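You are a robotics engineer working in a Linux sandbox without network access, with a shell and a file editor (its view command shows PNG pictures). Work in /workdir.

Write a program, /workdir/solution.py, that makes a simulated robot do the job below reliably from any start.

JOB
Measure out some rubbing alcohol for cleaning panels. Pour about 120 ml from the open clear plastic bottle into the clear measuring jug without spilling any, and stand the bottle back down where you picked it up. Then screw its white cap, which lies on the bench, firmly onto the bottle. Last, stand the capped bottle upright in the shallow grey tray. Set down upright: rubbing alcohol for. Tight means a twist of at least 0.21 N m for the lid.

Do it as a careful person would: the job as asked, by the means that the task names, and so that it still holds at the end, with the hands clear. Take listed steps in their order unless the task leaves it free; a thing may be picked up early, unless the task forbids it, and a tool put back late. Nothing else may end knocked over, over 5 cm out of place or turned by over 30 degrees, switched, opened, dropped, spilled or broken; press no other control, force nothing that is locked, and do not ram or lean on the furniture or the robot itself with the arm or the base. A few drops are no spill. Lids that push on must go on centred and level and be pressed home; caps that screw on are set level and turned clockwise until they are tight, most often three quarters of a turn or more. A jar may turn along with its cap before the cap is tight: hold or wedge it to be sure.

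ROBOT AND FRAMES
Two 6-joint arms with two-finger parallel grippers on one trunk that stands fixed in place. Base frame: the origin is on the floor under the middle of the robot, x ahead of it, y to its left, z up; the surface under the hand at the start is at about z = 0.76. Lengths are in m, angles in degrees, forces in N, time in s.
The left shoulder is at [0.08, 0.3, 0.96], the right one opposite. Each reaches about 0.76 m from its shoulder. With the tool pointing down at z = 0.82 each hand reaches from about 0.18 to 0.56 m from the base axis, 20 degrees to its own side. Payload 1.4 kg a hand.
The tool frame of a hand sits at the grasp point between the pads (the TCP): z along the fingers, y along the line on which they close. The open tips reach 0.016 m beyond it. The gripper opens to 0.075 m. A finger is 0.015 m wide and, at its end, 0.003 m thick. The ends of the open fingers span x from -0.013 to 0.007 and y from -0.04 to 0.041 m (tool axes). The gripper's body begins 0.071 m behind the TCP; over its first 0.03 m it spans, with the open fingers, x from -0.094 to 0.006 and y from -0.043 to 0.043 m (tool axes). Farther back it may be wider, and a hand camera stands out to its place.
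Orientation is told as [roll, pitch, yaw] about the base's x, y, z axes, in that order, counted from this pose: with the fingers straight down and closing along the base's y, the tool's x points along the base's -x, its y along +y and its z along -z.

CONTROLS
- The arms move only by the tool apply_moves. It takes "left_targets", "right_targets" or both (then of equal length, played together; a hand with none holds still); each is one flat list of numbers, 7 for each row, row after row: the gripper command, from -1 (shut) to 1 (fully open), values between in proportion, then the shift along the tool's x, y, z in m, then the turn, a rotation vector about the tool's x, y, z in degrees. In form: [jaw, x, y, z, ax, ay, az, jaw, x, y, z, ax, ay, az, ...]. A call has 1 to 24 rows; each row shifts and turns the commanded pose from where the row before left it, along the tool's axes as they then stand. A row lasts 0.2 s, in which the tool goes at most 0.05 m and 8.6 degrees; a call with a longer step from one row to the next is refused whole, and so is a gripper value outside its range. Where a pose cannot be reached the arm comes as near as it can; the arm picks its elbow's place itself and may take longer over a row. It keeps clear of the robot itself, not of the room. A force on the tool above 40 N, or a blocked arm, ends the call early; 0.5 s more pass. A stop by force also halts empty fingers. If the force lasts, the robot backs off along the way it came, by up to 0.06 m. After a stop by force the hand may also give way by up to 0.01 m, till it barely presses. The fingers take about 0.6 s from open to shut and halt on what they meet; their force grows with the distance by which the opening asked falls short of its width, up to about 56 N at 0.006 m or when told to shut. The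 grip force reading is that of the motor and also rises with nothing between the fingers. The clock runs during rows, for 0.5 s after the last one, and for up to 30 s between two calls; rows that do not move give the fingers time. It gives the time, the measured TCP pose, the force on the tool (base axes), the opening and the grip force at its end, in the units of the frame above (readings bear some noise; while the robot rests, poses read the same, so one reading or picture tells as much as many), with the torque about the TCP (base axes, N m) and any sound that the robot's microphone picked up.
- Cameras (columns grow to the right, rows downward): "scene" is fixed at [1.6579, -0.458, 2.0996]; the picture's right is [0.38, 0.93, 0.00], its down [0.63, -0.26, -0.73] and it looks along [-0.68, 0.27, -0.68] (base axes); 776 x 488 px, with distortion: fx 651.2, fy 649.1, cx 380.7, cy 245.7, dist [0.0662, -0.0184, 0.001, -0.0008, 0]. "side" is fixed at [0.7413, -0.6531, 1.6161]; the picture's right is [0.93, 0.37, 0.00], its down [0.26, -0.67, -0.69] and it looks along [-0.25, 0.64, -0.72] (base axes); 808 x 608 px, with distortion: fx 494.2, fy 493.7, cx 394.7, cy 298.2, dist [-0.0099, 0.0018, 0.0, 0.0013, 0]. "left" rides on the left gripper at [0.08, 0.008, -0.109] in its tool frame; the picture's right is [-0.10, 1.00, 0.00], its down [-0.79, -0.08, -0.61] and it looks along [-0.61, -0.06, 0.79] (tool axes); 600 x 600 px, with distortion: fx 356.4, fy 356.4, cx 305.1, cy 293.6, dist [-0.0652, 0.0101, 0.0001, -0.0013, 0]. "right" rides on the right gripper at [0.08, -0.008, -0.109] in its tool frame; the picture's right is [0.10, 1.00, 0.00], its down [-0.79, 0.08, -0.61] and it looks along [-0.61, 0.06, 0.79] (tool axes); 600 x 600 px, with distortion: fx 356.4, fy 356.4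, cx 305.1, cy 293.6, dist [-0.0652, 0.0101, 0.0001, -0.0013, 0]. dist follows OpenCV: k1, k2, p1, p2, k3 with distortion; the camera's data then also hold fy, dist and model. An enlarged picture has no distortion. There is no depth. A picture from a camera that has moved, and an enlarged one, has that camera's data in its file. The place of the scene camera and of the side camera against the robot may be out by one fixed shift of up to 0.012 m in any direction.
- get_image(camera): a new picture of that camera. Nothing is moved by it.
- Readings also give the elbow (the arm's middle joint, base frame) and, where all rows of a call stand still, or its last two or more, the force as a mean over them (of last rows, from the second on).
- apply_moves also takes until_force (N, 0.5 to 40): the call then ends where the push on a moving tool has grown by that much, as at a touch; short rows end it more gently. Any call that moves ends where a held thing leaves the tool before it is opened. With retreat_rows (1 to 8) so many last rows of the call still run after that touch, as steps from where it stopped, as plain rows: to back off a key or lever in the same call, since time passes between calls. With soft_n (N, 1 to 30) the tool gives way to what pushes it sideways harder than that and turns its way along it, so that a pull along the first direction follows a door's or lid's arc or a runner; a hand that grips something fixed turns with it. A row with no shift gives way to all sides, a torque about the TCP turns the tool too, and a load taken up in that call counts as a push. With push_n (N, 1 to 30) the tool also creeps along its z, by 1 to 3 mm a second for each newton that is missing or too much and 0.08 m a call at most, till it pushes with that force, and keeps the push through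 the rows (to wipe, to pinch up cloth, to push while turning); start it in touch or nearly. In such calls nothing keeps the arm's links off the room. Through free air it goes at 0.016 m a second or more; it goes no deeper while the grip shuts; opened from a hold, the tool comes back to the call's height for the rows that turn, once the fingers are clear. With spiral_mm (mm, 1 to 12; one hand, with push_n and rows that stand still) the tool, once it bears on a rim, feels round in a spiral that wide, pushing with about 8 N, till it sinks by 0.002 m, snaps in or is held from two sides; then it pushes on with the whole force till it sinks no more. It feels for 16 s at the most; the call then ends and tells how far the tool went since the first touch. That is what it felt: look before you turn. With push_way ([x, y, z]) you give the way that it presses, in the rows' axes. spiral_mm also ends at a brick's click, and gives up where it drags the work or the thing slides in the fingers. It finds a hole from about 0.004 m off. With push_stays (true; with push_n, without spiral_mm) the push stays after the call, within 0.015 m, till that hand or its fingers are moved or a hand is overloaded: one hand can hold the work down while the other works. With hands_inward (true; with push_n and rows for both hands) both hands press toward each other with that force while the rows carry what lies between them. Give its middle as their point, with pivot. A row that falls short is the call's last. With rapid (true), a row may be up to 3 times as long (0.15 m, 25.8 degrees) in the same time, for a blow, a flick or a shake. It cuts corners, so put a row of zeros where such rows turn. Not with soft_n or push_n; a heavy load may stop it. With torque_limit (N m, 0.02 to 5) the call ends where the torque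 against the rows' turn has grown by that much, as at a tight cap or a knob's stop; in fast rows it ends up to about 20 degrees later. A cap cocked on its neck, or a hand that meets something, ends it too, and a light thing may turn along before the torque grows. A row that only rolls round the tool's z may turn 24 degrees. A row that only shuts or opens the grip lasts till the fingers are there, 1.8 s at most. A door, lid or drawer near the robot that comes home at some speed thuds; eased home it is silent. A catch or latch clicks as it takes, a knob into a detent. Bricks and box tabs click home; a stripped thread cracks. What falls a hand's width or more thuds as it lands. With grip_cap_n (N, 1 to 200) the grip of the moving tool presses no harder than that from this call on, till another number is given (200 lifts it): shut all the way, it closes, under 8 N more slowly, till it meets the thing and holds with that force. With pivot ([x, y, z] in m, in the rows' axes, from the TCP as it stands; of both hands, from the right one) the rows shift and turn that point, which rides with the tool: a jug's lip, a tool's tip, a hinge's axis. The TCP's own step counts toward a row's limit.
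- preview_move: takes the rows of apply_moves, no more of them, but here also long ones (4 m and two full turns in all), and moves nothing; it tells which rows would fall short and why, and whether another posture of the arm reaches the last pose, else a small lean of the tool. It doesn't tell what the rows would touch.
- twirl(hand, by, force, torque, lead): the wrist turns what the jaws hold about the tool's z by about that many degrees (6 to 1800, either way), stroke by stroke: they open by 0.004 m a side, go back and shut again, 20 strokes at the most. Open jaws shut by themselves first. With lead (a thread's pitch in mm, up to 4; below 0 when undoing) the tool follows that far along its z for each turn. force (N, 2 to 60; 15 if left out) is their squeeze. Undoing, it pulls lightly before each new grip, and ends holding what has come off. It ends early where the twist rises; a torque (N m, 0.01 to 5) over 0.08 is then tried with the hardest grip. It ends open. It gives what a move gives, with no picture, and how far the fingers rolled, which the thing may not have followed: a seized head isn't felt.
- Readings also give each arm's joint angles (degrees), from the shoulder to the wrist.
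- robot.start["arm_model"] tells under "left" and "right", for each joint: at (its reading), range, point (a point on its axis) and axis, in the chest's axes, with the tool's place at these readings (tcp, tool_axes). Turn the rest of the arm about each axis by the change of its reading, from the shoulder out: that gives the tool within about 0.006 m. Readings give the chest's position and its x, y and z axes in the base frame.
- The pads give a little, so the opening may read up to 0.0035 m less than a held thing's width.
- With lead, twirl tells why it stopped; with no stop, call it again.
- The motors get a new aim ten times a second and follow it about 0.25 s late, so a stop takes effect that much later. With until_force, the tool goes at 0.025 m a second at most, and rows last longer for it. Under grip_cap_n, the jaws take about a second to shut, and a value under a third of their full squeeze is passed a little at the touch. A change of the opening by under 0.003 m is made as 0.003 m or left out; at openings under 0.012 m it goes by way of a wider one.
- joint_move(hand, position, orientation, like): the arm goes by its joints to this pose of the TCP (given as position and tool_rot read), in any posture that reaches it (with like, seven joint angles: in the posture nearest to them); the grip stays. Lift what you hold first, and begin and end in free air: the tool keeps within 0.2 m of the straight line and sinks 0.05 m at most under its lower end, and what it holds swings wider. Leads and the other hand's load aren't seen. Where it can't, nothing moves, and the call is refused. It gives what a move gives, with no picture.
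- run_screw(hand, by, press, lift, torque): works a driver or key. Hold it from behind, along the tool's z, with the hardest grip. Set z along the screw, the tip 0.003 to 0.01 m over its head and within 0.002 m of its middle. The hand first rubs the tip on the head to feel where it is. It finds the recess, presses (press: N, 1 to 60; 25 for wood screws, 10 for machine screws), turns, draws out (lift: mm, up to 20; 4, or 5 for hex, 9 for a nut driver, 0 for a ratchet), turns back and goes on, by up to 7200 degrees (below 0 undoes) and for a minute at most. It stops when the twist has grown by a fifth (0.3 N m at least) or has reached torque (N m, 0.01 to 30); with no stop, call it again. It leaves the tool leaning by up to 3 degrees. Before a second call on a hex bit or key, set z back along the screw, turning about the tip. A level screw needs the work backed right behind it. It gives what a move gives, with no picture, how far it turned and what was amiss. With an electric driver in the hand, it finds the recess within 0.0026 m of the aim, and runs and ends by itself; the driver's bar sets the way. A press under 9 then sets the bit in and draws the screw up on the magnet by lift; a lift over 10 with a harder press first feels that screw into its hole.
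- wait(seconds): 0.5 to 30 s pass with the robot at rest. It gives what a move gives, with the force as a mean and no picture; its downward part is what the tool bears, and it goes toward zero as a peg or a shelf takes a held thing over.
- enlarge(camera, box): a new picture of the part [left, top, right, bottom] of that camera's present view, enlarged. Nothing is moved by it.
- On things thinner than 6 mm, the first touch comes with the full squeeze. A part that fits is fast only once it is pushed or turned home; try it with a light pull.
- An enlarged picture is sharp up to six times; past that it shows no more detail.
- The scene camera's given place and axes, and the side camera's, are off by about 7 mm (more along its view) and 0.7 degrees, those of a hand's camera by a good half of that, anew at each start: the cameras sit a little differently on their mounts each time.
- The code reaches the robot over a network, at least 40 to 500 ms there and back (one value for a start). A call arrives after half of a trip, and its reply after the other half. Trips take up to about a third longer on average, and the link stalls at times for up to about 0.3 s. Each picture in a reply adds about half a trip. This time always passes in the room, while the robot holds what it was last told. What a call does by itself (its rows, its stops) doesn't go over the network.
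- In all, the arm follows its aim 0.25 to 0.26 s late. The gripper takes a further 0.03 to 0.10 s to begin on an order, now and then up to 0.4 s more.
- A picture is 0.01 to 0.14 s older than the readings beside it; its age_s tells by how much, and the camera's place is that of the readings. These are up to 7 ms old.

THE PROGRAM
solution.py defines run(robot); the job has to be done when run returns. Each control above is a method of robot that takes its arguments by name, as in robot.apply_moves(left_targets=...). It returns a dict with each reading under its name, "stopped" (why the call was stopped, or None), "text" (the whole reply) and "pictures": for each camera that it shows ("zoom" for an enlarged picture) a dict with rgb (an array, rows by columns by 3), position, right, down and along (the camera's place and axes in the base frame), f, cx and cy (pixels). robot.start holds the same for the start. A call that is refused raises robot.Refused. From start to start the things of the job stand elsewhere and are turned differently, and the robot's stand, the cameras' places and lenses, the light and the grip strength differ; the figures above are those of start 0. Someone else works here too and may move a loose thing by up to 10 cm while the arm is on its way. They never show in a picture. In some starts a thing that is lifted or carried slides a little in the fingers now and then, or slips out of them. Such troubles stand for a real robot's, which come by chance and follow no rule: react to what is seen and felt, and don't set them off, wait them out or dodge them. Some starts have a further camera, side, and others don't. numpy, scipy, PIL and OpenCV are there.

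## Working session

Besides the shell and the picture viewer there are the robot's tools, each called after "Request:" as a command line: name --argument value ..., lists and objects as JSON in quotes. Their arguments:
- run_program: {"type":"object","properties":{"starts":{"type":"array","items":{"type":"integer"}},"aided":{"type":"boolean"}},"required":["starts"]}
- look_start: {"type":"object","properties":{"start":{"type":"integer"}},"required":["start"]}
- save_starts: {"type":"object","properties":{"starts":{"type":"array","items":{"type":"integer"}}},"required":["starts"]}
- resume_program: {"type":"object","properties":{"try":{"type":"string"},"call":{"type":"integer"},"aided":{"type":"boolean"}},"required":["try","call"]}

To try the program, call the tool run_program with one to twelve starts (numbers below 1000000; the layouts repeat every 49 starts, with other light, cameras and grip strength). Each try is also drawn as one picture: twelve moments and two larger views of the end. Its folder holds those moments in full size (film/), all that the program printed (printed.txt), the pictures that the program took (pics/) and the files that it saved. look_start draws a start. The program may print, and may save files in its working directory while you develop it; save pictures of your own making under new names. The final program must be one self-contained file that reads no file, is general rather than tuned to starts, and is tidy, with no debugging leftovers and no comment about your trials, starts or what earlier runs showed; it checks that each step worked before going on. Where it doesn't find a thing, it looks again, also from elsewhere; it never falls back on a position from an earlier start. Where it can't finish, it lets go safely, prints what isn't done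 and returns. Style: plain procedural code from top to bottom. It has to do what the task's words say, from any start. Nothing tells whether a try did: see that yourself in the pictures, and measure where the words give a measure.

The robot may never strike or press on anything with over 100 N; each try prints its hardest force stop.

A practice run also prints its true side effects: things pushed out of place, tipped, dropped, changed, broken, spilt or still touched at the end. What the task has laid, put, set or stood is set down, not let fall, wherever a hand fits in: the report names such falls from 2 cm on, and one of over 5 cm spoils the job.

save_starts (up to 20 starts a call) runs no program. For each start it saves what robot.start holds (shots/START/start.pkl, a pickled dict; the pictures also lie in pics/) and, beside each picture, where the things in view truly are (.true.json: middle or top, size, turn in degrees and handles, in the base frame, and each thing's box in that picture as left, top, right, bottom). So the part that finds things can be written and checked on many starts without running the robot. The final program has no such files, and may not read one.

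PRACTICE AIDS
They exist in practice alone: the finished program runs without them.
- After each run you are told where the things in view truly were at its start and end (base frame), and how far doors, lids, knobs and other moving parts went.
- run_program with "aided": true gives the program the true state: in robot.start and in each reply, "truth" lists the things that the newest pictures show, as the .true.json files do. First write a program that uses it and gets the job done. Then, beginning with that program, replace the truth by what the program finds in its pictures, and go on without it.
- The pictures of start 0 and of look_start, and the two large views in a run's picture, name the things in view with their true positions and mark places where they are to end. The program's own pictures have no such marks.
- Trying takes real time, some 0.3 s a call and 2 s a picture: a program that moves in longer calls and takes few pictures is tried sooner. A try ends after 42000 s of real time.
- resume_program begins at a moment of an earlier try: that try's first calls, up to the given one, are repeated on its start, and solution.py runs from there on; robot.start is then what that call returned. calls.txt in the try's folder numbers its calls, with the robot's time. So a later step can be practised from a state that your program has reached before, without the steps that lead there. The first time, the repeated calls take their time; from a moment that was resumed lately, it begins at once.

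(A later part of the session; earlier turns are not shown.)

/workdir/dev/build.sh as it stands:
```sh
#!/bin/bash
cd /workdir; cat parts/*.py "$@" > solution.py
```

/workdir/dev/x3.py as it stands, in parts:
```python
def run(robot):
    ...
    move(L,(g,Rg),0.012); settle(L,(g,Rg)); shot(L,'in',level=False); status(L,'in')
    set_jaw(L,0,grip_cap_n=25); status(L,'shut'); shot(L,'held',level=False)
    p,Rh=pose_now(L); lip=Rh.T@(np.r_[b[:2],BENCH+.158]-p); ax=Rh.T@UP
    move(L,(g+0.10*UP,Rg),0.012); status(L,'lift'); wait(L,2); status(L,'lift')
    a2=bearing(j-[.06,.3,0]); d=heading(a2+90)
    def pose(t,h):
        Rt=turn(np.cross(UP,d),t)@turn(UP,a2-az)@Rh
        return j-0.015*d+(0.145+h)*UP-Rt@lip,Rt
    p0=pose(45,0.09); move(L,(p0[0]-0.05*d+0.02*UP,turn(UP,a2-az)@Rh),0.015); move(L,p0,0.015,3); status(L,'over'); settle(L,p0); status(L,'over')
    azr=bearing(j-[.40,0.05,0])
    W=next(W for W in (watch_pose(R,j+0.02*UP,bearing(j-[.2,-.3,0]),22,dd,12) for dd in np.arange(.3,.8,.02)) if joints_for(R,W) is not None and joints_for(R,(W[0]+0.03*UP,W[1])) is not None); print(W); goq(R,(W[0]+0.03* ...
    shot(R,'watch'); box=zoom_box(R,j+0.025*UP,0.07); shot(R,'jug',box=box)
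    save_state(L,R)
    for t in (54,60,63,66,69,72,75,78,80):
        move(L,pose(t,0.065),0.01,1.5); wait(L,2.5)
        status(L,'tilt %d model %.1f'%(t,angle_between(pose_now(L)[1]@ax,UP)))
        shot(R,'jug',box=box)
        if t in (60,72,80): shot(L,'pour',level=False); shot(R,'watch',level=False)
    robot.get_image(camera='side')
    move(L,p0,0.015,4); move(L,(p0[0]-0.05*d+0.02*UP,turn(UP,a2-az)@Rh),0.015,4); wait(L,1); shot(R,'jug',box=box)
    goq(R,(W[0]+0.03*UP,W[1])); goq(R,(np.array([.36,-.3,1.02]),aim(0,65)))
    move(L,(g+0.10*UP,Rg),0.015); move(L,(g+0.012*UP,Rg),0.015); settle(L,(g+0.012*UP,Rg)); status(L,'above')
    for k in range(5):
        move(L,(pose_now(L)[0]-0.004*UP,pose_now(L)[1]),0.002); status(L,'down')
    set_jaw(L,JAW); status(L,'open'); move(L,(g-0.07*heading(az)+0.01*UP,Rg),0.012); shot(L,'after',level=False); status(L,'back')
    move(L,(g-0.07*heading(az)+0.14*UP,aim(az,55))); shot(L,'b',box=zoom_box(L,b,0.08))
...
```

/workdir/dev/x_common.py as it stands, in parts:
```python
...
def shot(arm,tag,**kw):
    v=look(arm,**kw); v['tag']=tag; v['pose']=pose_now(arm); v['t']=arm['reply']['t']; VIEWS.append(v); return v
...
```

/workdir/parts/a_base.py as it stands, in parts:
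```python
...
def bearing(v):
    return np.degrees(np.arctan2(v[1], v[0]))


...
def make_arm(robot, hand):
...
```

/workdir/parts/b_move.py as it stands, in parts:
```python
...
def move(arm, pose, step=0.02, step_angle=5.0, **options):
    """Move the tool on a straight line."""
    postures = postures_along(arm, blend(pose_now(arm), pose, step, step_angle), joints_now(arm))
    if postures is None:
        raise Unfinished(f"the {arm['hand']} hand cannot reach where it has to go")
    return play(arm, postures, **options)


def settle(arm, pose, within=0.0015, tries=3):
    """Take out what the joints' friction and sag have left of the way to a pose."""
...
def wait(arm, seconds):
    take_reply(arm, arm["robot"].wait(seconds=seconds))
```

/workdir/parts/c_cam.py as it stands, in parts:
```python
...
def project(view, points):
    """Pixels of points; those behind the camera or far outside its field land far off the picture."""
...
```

Request:
run_program --starts '[2]'

```text
start 2: the program ran to its end; ended at 62 s after 33 calls; force stops 0; side effects: none; picture: runs/008_start2/film.png
truly, at the start (base frame, m): rubbing alcohol bottle middle [0.53, -0.086, 0.839], turned -143.0 degrees; measuring jug middle [0.466, 0.202, 0.832], turned -2.0 degrees; tray for finished work top [0.453, -0.324, 0.764], turned 12.0 degrees; tray for finished work middle [0.453, -0.324, 0.777], turned 12.0 degrees; press plug middle [0.665, -0.2, 0.814], turned -180.0 degrees; lid middle [0.43, 0.02, 0.768], turned -90.0 degrees
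truly, at the end (base frame, m): rubbing alcohol bottle middle [0.53, -0.086, 0.839], turned -143.0 degrees; measuring jug middle [0.466, 0.202, 0.832], turned -2.0 degrees; tray for finished work top [0.453, -0.324, 0.764], turned 12.0 degrees; tray for finished work middle [0.453, -0.324, 0.777], turned 12.0 degrees; lid middle [0.43, 0.02, 0.768], turned -90.0 degrees; press plug middle [0.665, -0.2, 0.814], turned -180.0 degrees
truly, parts that move: breaker reset button slides from 0 (shut) to 4 (open) mm: -0 at the start, -0 to -0 on the way, -0 at the end
left True [ 0.5068 -0.0216  0.0807  1.2118  0.8302 -3.5933]
left True [ 0.5144  0.7024  0.0479  0.7832  0.7907 -3.4974]
left True [-0.5468  1.5399  0.0603 -0.1134  0.4109 -4.7027]
left True [ 0.3943  1.2542  0.2757  0.1524  0.701  -3.8027]
right True [ 0.1635  0.4028  0.0432  0.6673 -1.3694 -0.7343]
right True [ 0.1175  0.9847  0.0308  0.466  -1.2264 -0.5684]
right True [-0.3875  0.4619  0.1219  1.595  -1.658  -0.9994]
right True [-0.192   0.0212  0.2963  1.8196 -1.5018 -0.7849]
```

```bash
cd /workdir; cat > dev/env.py <<'E'
import sys,glob,pickle,json,time,os
for f in sorted(glob.glob('/workdir/parts/*.py')): exec(compile(open(f).read(),f,'exec'))
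np.set_printoptions(precision=4,suppress=True,linewidth=200)
def views(run):
    V=pickle.load(open(glob.glob('/workdir/runs/'+run+'*')[0]+'/views.pkl','rb'))
    for v in V:
        if isinstance(v['rgb'],bytes): v['rgb']=cv2.imdecode(np.frombuffer(v['rgb'],np.uint8),1)
    return V
def draw(im,uv,col,sc=1):
    if np.abs(uv).max()<4000: cv2.polylines(im,[np.round(((uv+.5)*sc-.5)*16).astype(np.int32)],False,col,1,cv2.LINE_AA,4)
def dots(im,uv,col,sc=1,r=1):
    for u in np.reshape(uv,(-1,2)):
        if np.abs(u).max()<4000: cv2.circle(im,tuple(np.round(((u+.5)*sc-.5)*16).astype(int)),r*16,col,-1,cv2.LINE_AA,4)
def circ(c,r,n=64):
    t=np.linspace(0,2*np.pi,n)
    return np.c_[c[0]+r*np.cos(t),c[1]+r*np.sin(t),np.full(n,c[2])]
def bgr(v,gamma=1): return (255*(v['rgb'][:,:,::-1]/255.)**gamma).astype(np.uint8).copy()
def tile(ims,cols,name='v/a.png',size=None):
    if size: ims=[cv2.resize(i,None,fx=size/i.shape[1],fy=size/i.shape[1],interpolation=cv2.INTER_AREA) for i in ims]
    H=max(i.shape[0] for i in ims);W=max(i.shape[1] for i in ims)
    o=np.zeros((H*((len(ims)+cols-1)//cols),W*cols,3),np.uint8)
    for k,i in enumerate(ims): o[(k//cols)*H:(k//cols)*H+i.shape[0],(k%cols)*W:(k%cols)*W+i.shape[1]]=i if i.ndim==3 else i[...,None]
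    cv2.imwrite(name,o)
class Rb: pass
def fake(s):
    rb=Rb(); rb.start=pickle.load(open(f'/workdir/shots/{s}/start.pkl','rb'))
    L,R=make_arm(rb,'left'),make_arm(rb,'right'); L['other']=R; R['other']=L
    return L,R
def true_things(s):
    return {t['name'][:4].strip():t for t in json.load(open(f'/workdir/shots/{s%49}/pics/000_scene.true.json'))['things'] if 'centre' in t and 'size' in t}
E
cat > dev/t_geo.py <<'E'
exec(open('dev/env.py').read())
V=views('008'); ims=[]
for v,ax in zip(V[-4:],(1,0,0,1)):
    p,R=v['pose']; s=0.0005
    a=np.arange(-0.17,0.17,s); z=np.arange(-0.30,0.04,s); A,Z=np.meshgrid(a,z)
    P=np.zeros(A.shape+(3,)); P[...,ax]=A; P[...,2]=Z
    uv=project(v,P@R.T+p).astype(np.float32)
    im=cv2.remap(bgr(v,0.6),uv[...,0],uv[...,1],cv2.INTER_CUBIC)
    o=im.copy()
    for k in range(-16,17,2): x=int((k/100+.17)/s); cv2.line(o,(x,0),(x,680),(0,255,0) if k else (0,0,255),1); cv2.putText(im,str(k),(x-8,675),0,.4,(255,0,0),1)
    for k in range(-30,4,2): y=int((k/100+.30)/s); cv2.line(o,(0,y),(680,y),(0,255,0) if k else (0,0,255),1); cv2.putText(im,str(k),(0,y+4),0,.4,(255,0,0),1)
    ims.append(cv2.addWeighted(im,.75,o,.25,0))
tile(ims,2)
E
python3 dev/t_geo.py
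```

```text
(no output)
```

View /workdir/v/a.png

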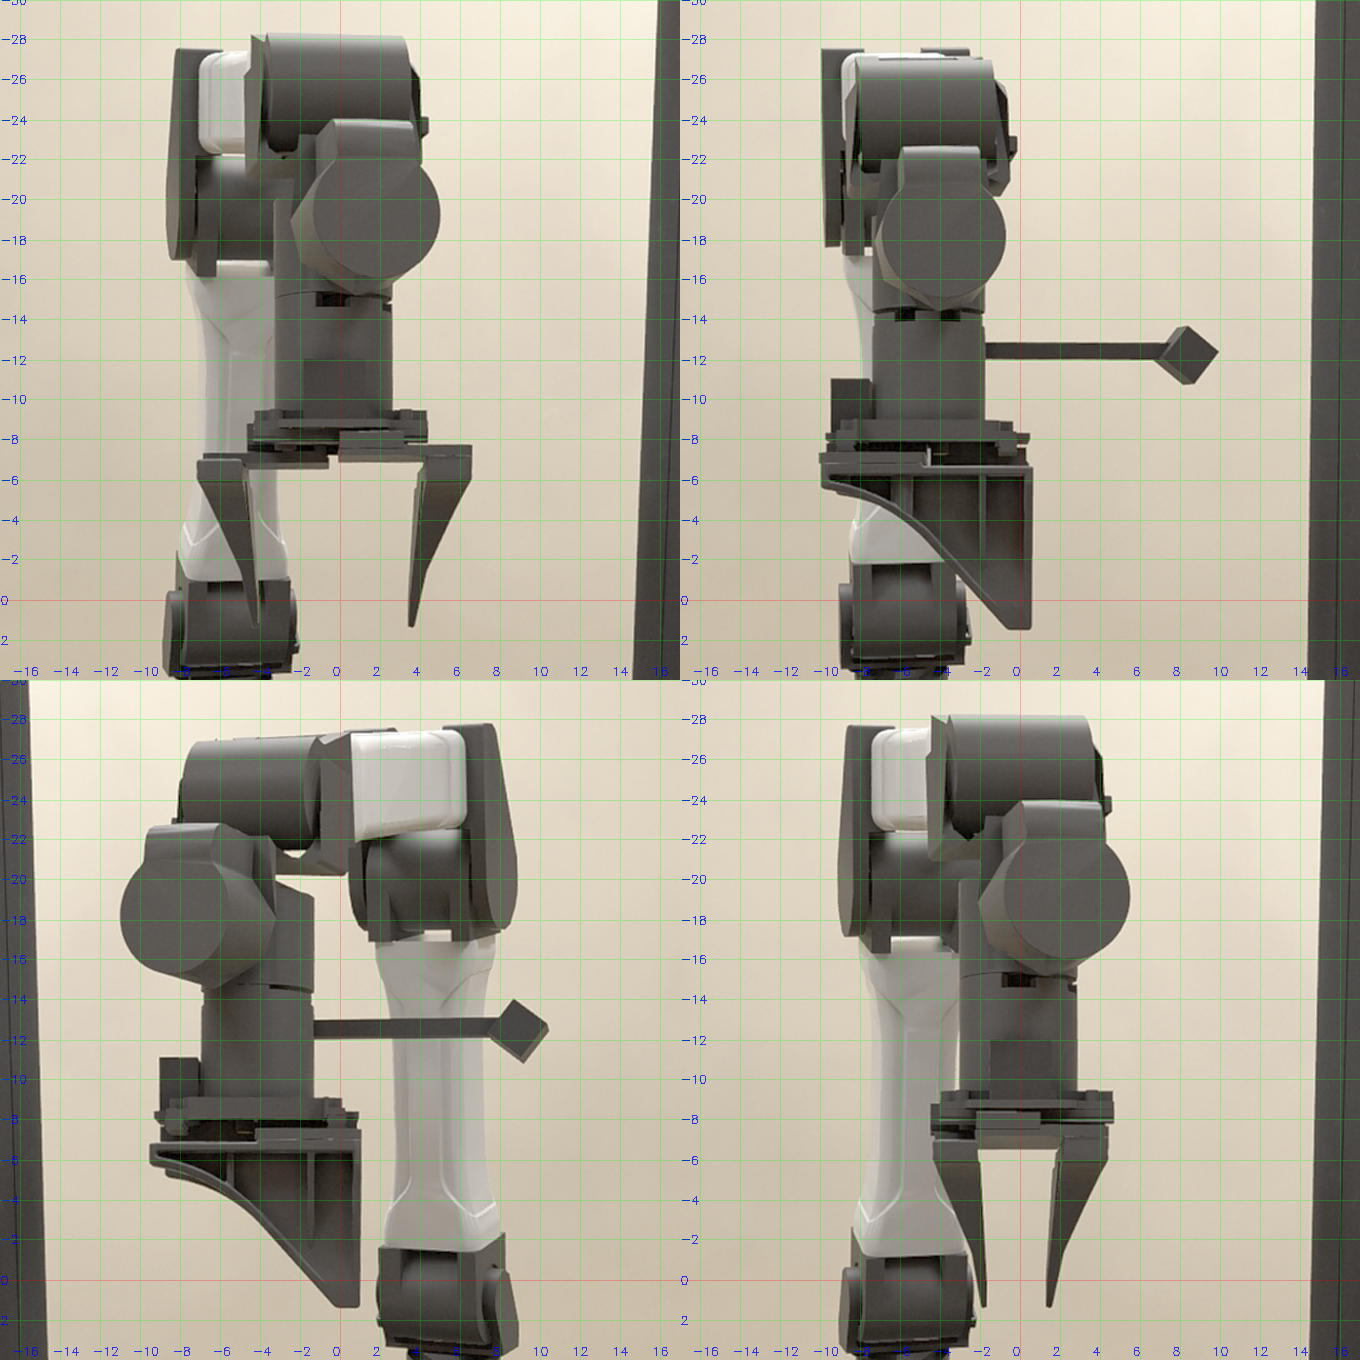

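```bash
cd /workdir
python3 - <<'E'
s=open('dev/x3.py').read()
s=s.replace("p0=pose(45,0.09)","p0=pose(50,0.12)").replace("(54,60,63,66,69,72,75,78,80)","(70,78,80,82,84,86,88,90)").replace("move(L,pose(t,0.065),0.01,1.5); wait(L,2.5)","move(L,pose(t,0.085),0.01,1.5); settle(L,pose(t,0.085),0.004,1) if t==70 else 0; shot(R,'flow',box=box) if t in (84,) else 0; wait(L,3)")
s=s.replace("if t in (60,72,80)","if t in (84,)").replace("for dd in np.arange(.3,.8,.02)","for dd in np.arange(.42,.8,.02)").replace("bearing(j-[.2,-.3,0]),22","bearing(j-[.3,-.3,0]),20")
open('dev/x3.py','w').write(s)
E
dev/build.sh dev/x_common.py dev/x3.py
```

```text
(no output)
```

Request:
run_program --starts '[0]' --aided true

```text
start 0: the program ran to its end; ended at 169 s after 100 calls; force stops 0; side effects: spilled 2 ml, and the words allow no drop; picture: runs/009_start0/film.png
truly, at the start (base frame, m): rubbing alcohol bottle middle [0.474, 0.085, 0.839], turned -140.0 degrees; measuring jug middle [0.569, 0.324, 0.832], turned -126.0 degrees; tray for finished work top [0.5, -0.27, 0.764], turned -90.0 degrees; tray for finished work middle [0.5, -0.27, 0.777], turned -90.0 degrees; lid middle [0.48, -0.03, 0.768], turned -90.0 degrees; press plug middle [0.715, -0.25, 0.814], turned -180.0 degrees
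truly, at the end (base frame, m): rubbing alcohol bottle middle [0.475, 0.085, 0.839], turned -138.0 degrees; measuring jug middle [0.569, 0.324, 0.832], turned -126.0 degrees; tray for finished work top [0.5, -0.27, 0.764], turned -90.0 degrees; tray for finished work middle [0.5, -0.27, 0.777], turned -90.0 degrees; lid middle [0.48, -0.03, 0.768], turned -90.0 degrees; press plug middle [0.715, -0.25, 0.814], turned -180.0 degrees; tongs arm middle [0.804, 0.568, 0.767], turned to 0.0 degrees (shut -6.0, open 0.0); press cord middle [0.788, 0.034, 0.855]; bamboo tongs middle [0.81, 0.577, 0.767], turned 147.0 degrees
truly, parts that move: tongs arm turns from -6 (shut) to 0 (open) degrees: 0 at the start, 0 to 0 on the way, 0 at the end
 0.1, 0.1] [0.04, 0.05, -0.01] None ([0.586, 0.243, 0.974], 78, -147.0) ([0.48, -0.03, 0.768], 0, -90.0) []
tilt 80 model 80.1 93.0 l [0.5916 0.2369 0.9751] gap 0.0582 21.0 [1.1, -0.7, 0.0] [0.07, -0.01, 0.07] None ([0.585, 0.243, 0.978], 80, -152.0) ([0.48, -0.03, 0.768], 0, -90.0) []
tilt 82 model 82.0 98.4 l [0.5916 0.2361 0.9774] gap 0.0582 21.8 [-0.1, -0.1, -0.5] [0.08, 0.04, -0.02] None ([0.585, 0.243, 0.98], 82, -155.0) ([0.48, -0.03, 0.768], 0, -90.0) []
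tilt 84 model 84.0 104.2 l [0.5917 0.2364 0.9803] gap 0.0582 21.4 [-2.4, -0.5, -0.3] [0.1, 0.1, 0.02] None ([0.585, 0.242, 0.983], 84, -159.0) ([0.48, -0.03, 0.768], 0, -90.0) []
tilt 86 model 86.2 110.5 l [0.592  0.2351 0.9862] gap 0.0582 20.8 [1.1, -0.5, 0.6] [0.01, 0.1, 0.0] None ([0.586, 0.242, 0.988], 86, -165.0) ([0.48, -0.03, 0.768], 0, -90.0) []
tilt 88 model 87.7 115.9 l [0.5918 0.2354 0.9865] gap 0.0582 21.2 [-1.8, -0.7, 0.1] [0.07, 0.06, 0.06] None ([0.586, 0.241, 0.988], 88, -169.0) ([0.48, -0.03, 0.768], 0, -90.0) []
tilt 90 model 90.0 121.3 l [0.5919 0.2353 0.9912] gap 0.0582 20.8 [-0.6, 0.1, -0.7] [0.03, 0.1, 0.0] None ([0.586, 0.241, 0.993], 90, -175.0) ([0.48, -0.03, 0.768], 0, -90.0) []
above 144.7 l [0.4782 0.0823 0.842 ] gap 0.0579 20.6 [0.0, 0.4, -1.8] [-0.01, -0.11, -0.05] None ([0.473, 0.086, 0.849], 2, -139.0) ([0.48, -0.03, 0.768], 0, -90.0) []
down 146.1 l [0.478  0.0826 0.841 ] gap 0.0579 20.9 [-1.6, 0.9, 0.7] [0.03, 0.01, -0.01] None ([0.473, 0.087, 0.849], 2, -139.0) ([0.48, -0.03, 0.768], 0, -90.0) []
down 147.5 l [0.4769 0.0826 0.8353] gap 0.0579 21.0 [-2.0, 1.4, 0.5] [0.03, 0.08, -0.03] None ([0.472, 0.087, 0.843], 1, -139.0) ([0.48, -0.03, 0.768], 0, -90.0) []
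down 148.9 l [0.4775 0.0825 0.8316] gap 0.0579 20.8 [-1.9, 2.2, 2.4] [0.1, 0.06, -0.02] None ([0.472, 0.087, 0.839], 1, -139.0) ([0.48, -0.03, 0.768], 0, -90.0) []
down 150.3 l [0.4795 0.0813 0.8312] gap 0.0579 20.7 [-3.0, 0.7, 1.9] [0.07, 0.07, -0.03] None ([0.474, 0.086, 0.839], 0, -139.0) ([0.48, -0.03, 0.768], 0, -90.0) []
down 152.2 l [0.4814 0.0802 0.8314] gap 0.0579 22.1 [-2.7, 1.9, 3.3] [0.09, 0.04, 0.01] None ([0.477, 0.085, 0.84], 1, -139.0) ([0.48, -0.03, 0.768], 0, -90.0) []
open 154.1 l [0.4822 0.0798 0.8324] gap 0.0749 0.1 [-2.7, 2.2, 2.7] [0.1, 0.08, -0.02] None ([0.475, 0.085, 0.839], 0, -138.0) ([0.48, -0.03, 0.768], 0, -90.0) []
back 156.2 l [0.4202 0.1108 0.8385] gap 0.0749 0.1 [4.3, -1.7, -5.8] [-0.03, 0.01, -0.04] None ([0.475, 0.085, 0.839], 0, -138.0) ([0.48, -0.03, 0.768], 0, -90.0) []
```

```bash
cd /workdir; grep -E "STOP|tilt" runs/009_start0/printed.txt | cut -c1-170; python3 dev/vw.py 009 4 450 jug flow watch
```

```text
tilt 70 model 70.1 81.0 l [0.5917 0.239  0.9605] gap 0.0582 21.2 [-0.5, -0.1, 0.7] [0.06, 0.07, -0.05] None ([0.585, 0.245, 0.964], 70, -135.0) ([0.48, -0.03, 0.768], 0, 
tilt 78 model 78.0 87.3 l [0.5919 0.2374 0.971 ] gap 0.0582 20.6 [0.3, 0.1, 0.1] [0.04, 0.05, -0.01] None ([0.586, 0.243, 0.974], 78, -147.0) ([0.48, -0.03, 0.768], 0, -9
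tilt 80 model 80.1 93.0 l [0.5916 0.2369 0.9751] gap 0.0582 21.0 [1.1, -0.7, 0.0] [0.07, -0.01, 0.07] None ([0.585, 0.243, 0.978], 80, -152.0) ([0.48, -0.03, 0.768], 0, -
tilt 82 model 82.0 98.4 l [0.5916 0.2361 0.9774] gap 0.0582 21.8 [-0.1, -0.1, -0.5] [0.08, 0.04, -0.02] None ([0.585, 0.243, 0.98], 82, -155.0) ([0.48, -0.03, 0.768], 0, 
tilt 84 model 84.0 104.2 l [0.5917 0.2364 0.9803] gap 0.0582 21.4 [-2.4, -0.5, -0.3] [0.1, 0.1, 0.02] None ([0.585, 0.242, 0.983], 84, -159.0) ([0.48, -0.03, 0.768], 0, -
tilt 86 model 86.2 110.5 l [0.592  0.2351 0.9862] gap 0.0582 20.8 [1.1, -0.5, 0.6] [0.01, 0.1, 0.0] None ([0.586, 0.242, 0.988], 86, -165.0) ([0.48, -0.03, 0.768], 0, -90
tilt 88 model 87.7 115.9 l [0.5918 0.2354 0.9865] gap 0.0582 21.2 [-1.8, -0.7, 0.1] [0.07, 0.06, 0.06] None ([0.586, 0.241, 0.988], 88, -169.0) ([0.48, -0.03, 0.768], 0, 
tilt 90 model 90.0 121.3 l [0.5919 0.2353 0.9912] gap 0.0582 20.8 [-0.6, 0.1, -0.7] [0.03, 0.1, 0.0] None ([0.586, 0.241, 0.993], 90, -175.0) ([0.48, -0.03, 0.768], 0, -9
```

View /workdir/v/a.png

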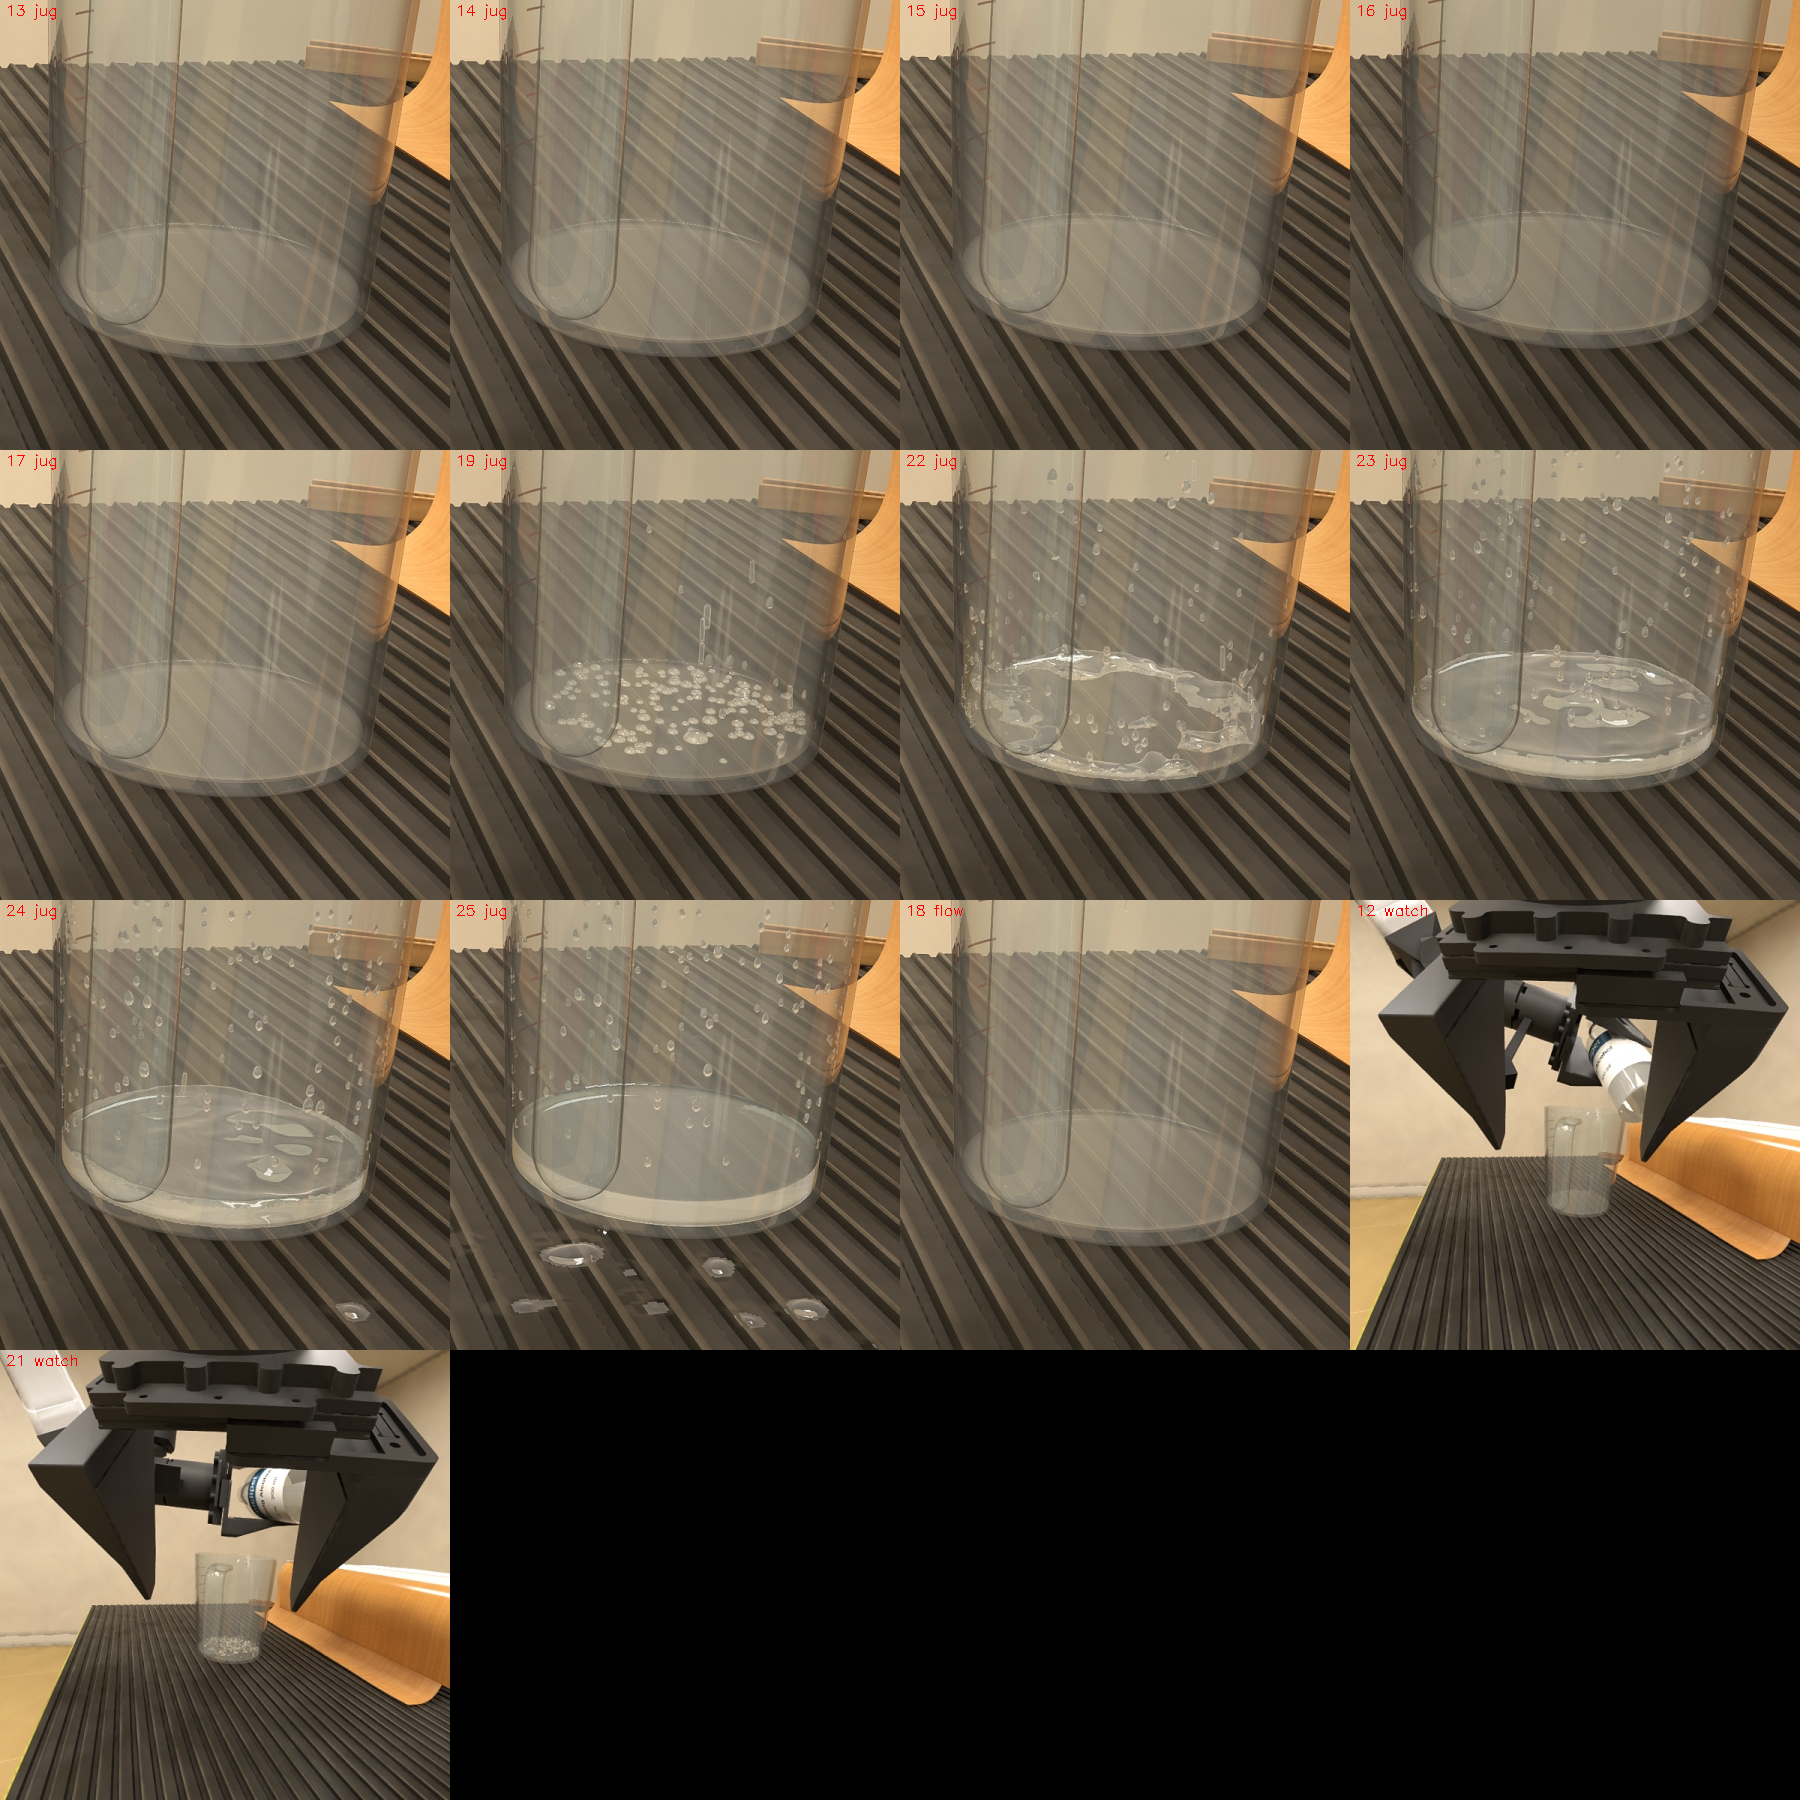

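```bash
cd /workdir; sed -n 26,46p runs/009_start0/calls.txt | tr '\n' ';'; python3 dev/vw.py 009 4 450 19 b jz; python3 - <<'E'
import cv2,numpy as np,glob
a=cv2.imread('v/a.png'); print(glob.glob('runs/009_start0/pics/*side*png'))
E
```

```text
26 44.7 s apply_moves;27 45.0 s get_image;28 47.8 s apply_moves;29 48.1 s get_image;30 50.8 s apply_moves;31 53.6 s wait;32 57.0 s apply_moves;33 61.3 s apply_moves;34 62.3 s apply_moves;35 63.3 s apply_moves;36 64.3 s apply_moves;37 68.3 s apply_moves;38 69.6 s apply_moves;39 71.3 s wait;40 71.7 s get_image;41 72.4 s enlarge;42 76.2 s apply_moves;43 77.1 s apply_moves;44 81.0 s wait;45 81.3 s enlarge;46 83.5 s apply_moves;['runs/009_start0/pics/089_side.png', 'runs/009_start0/pics/000_side.png']
```

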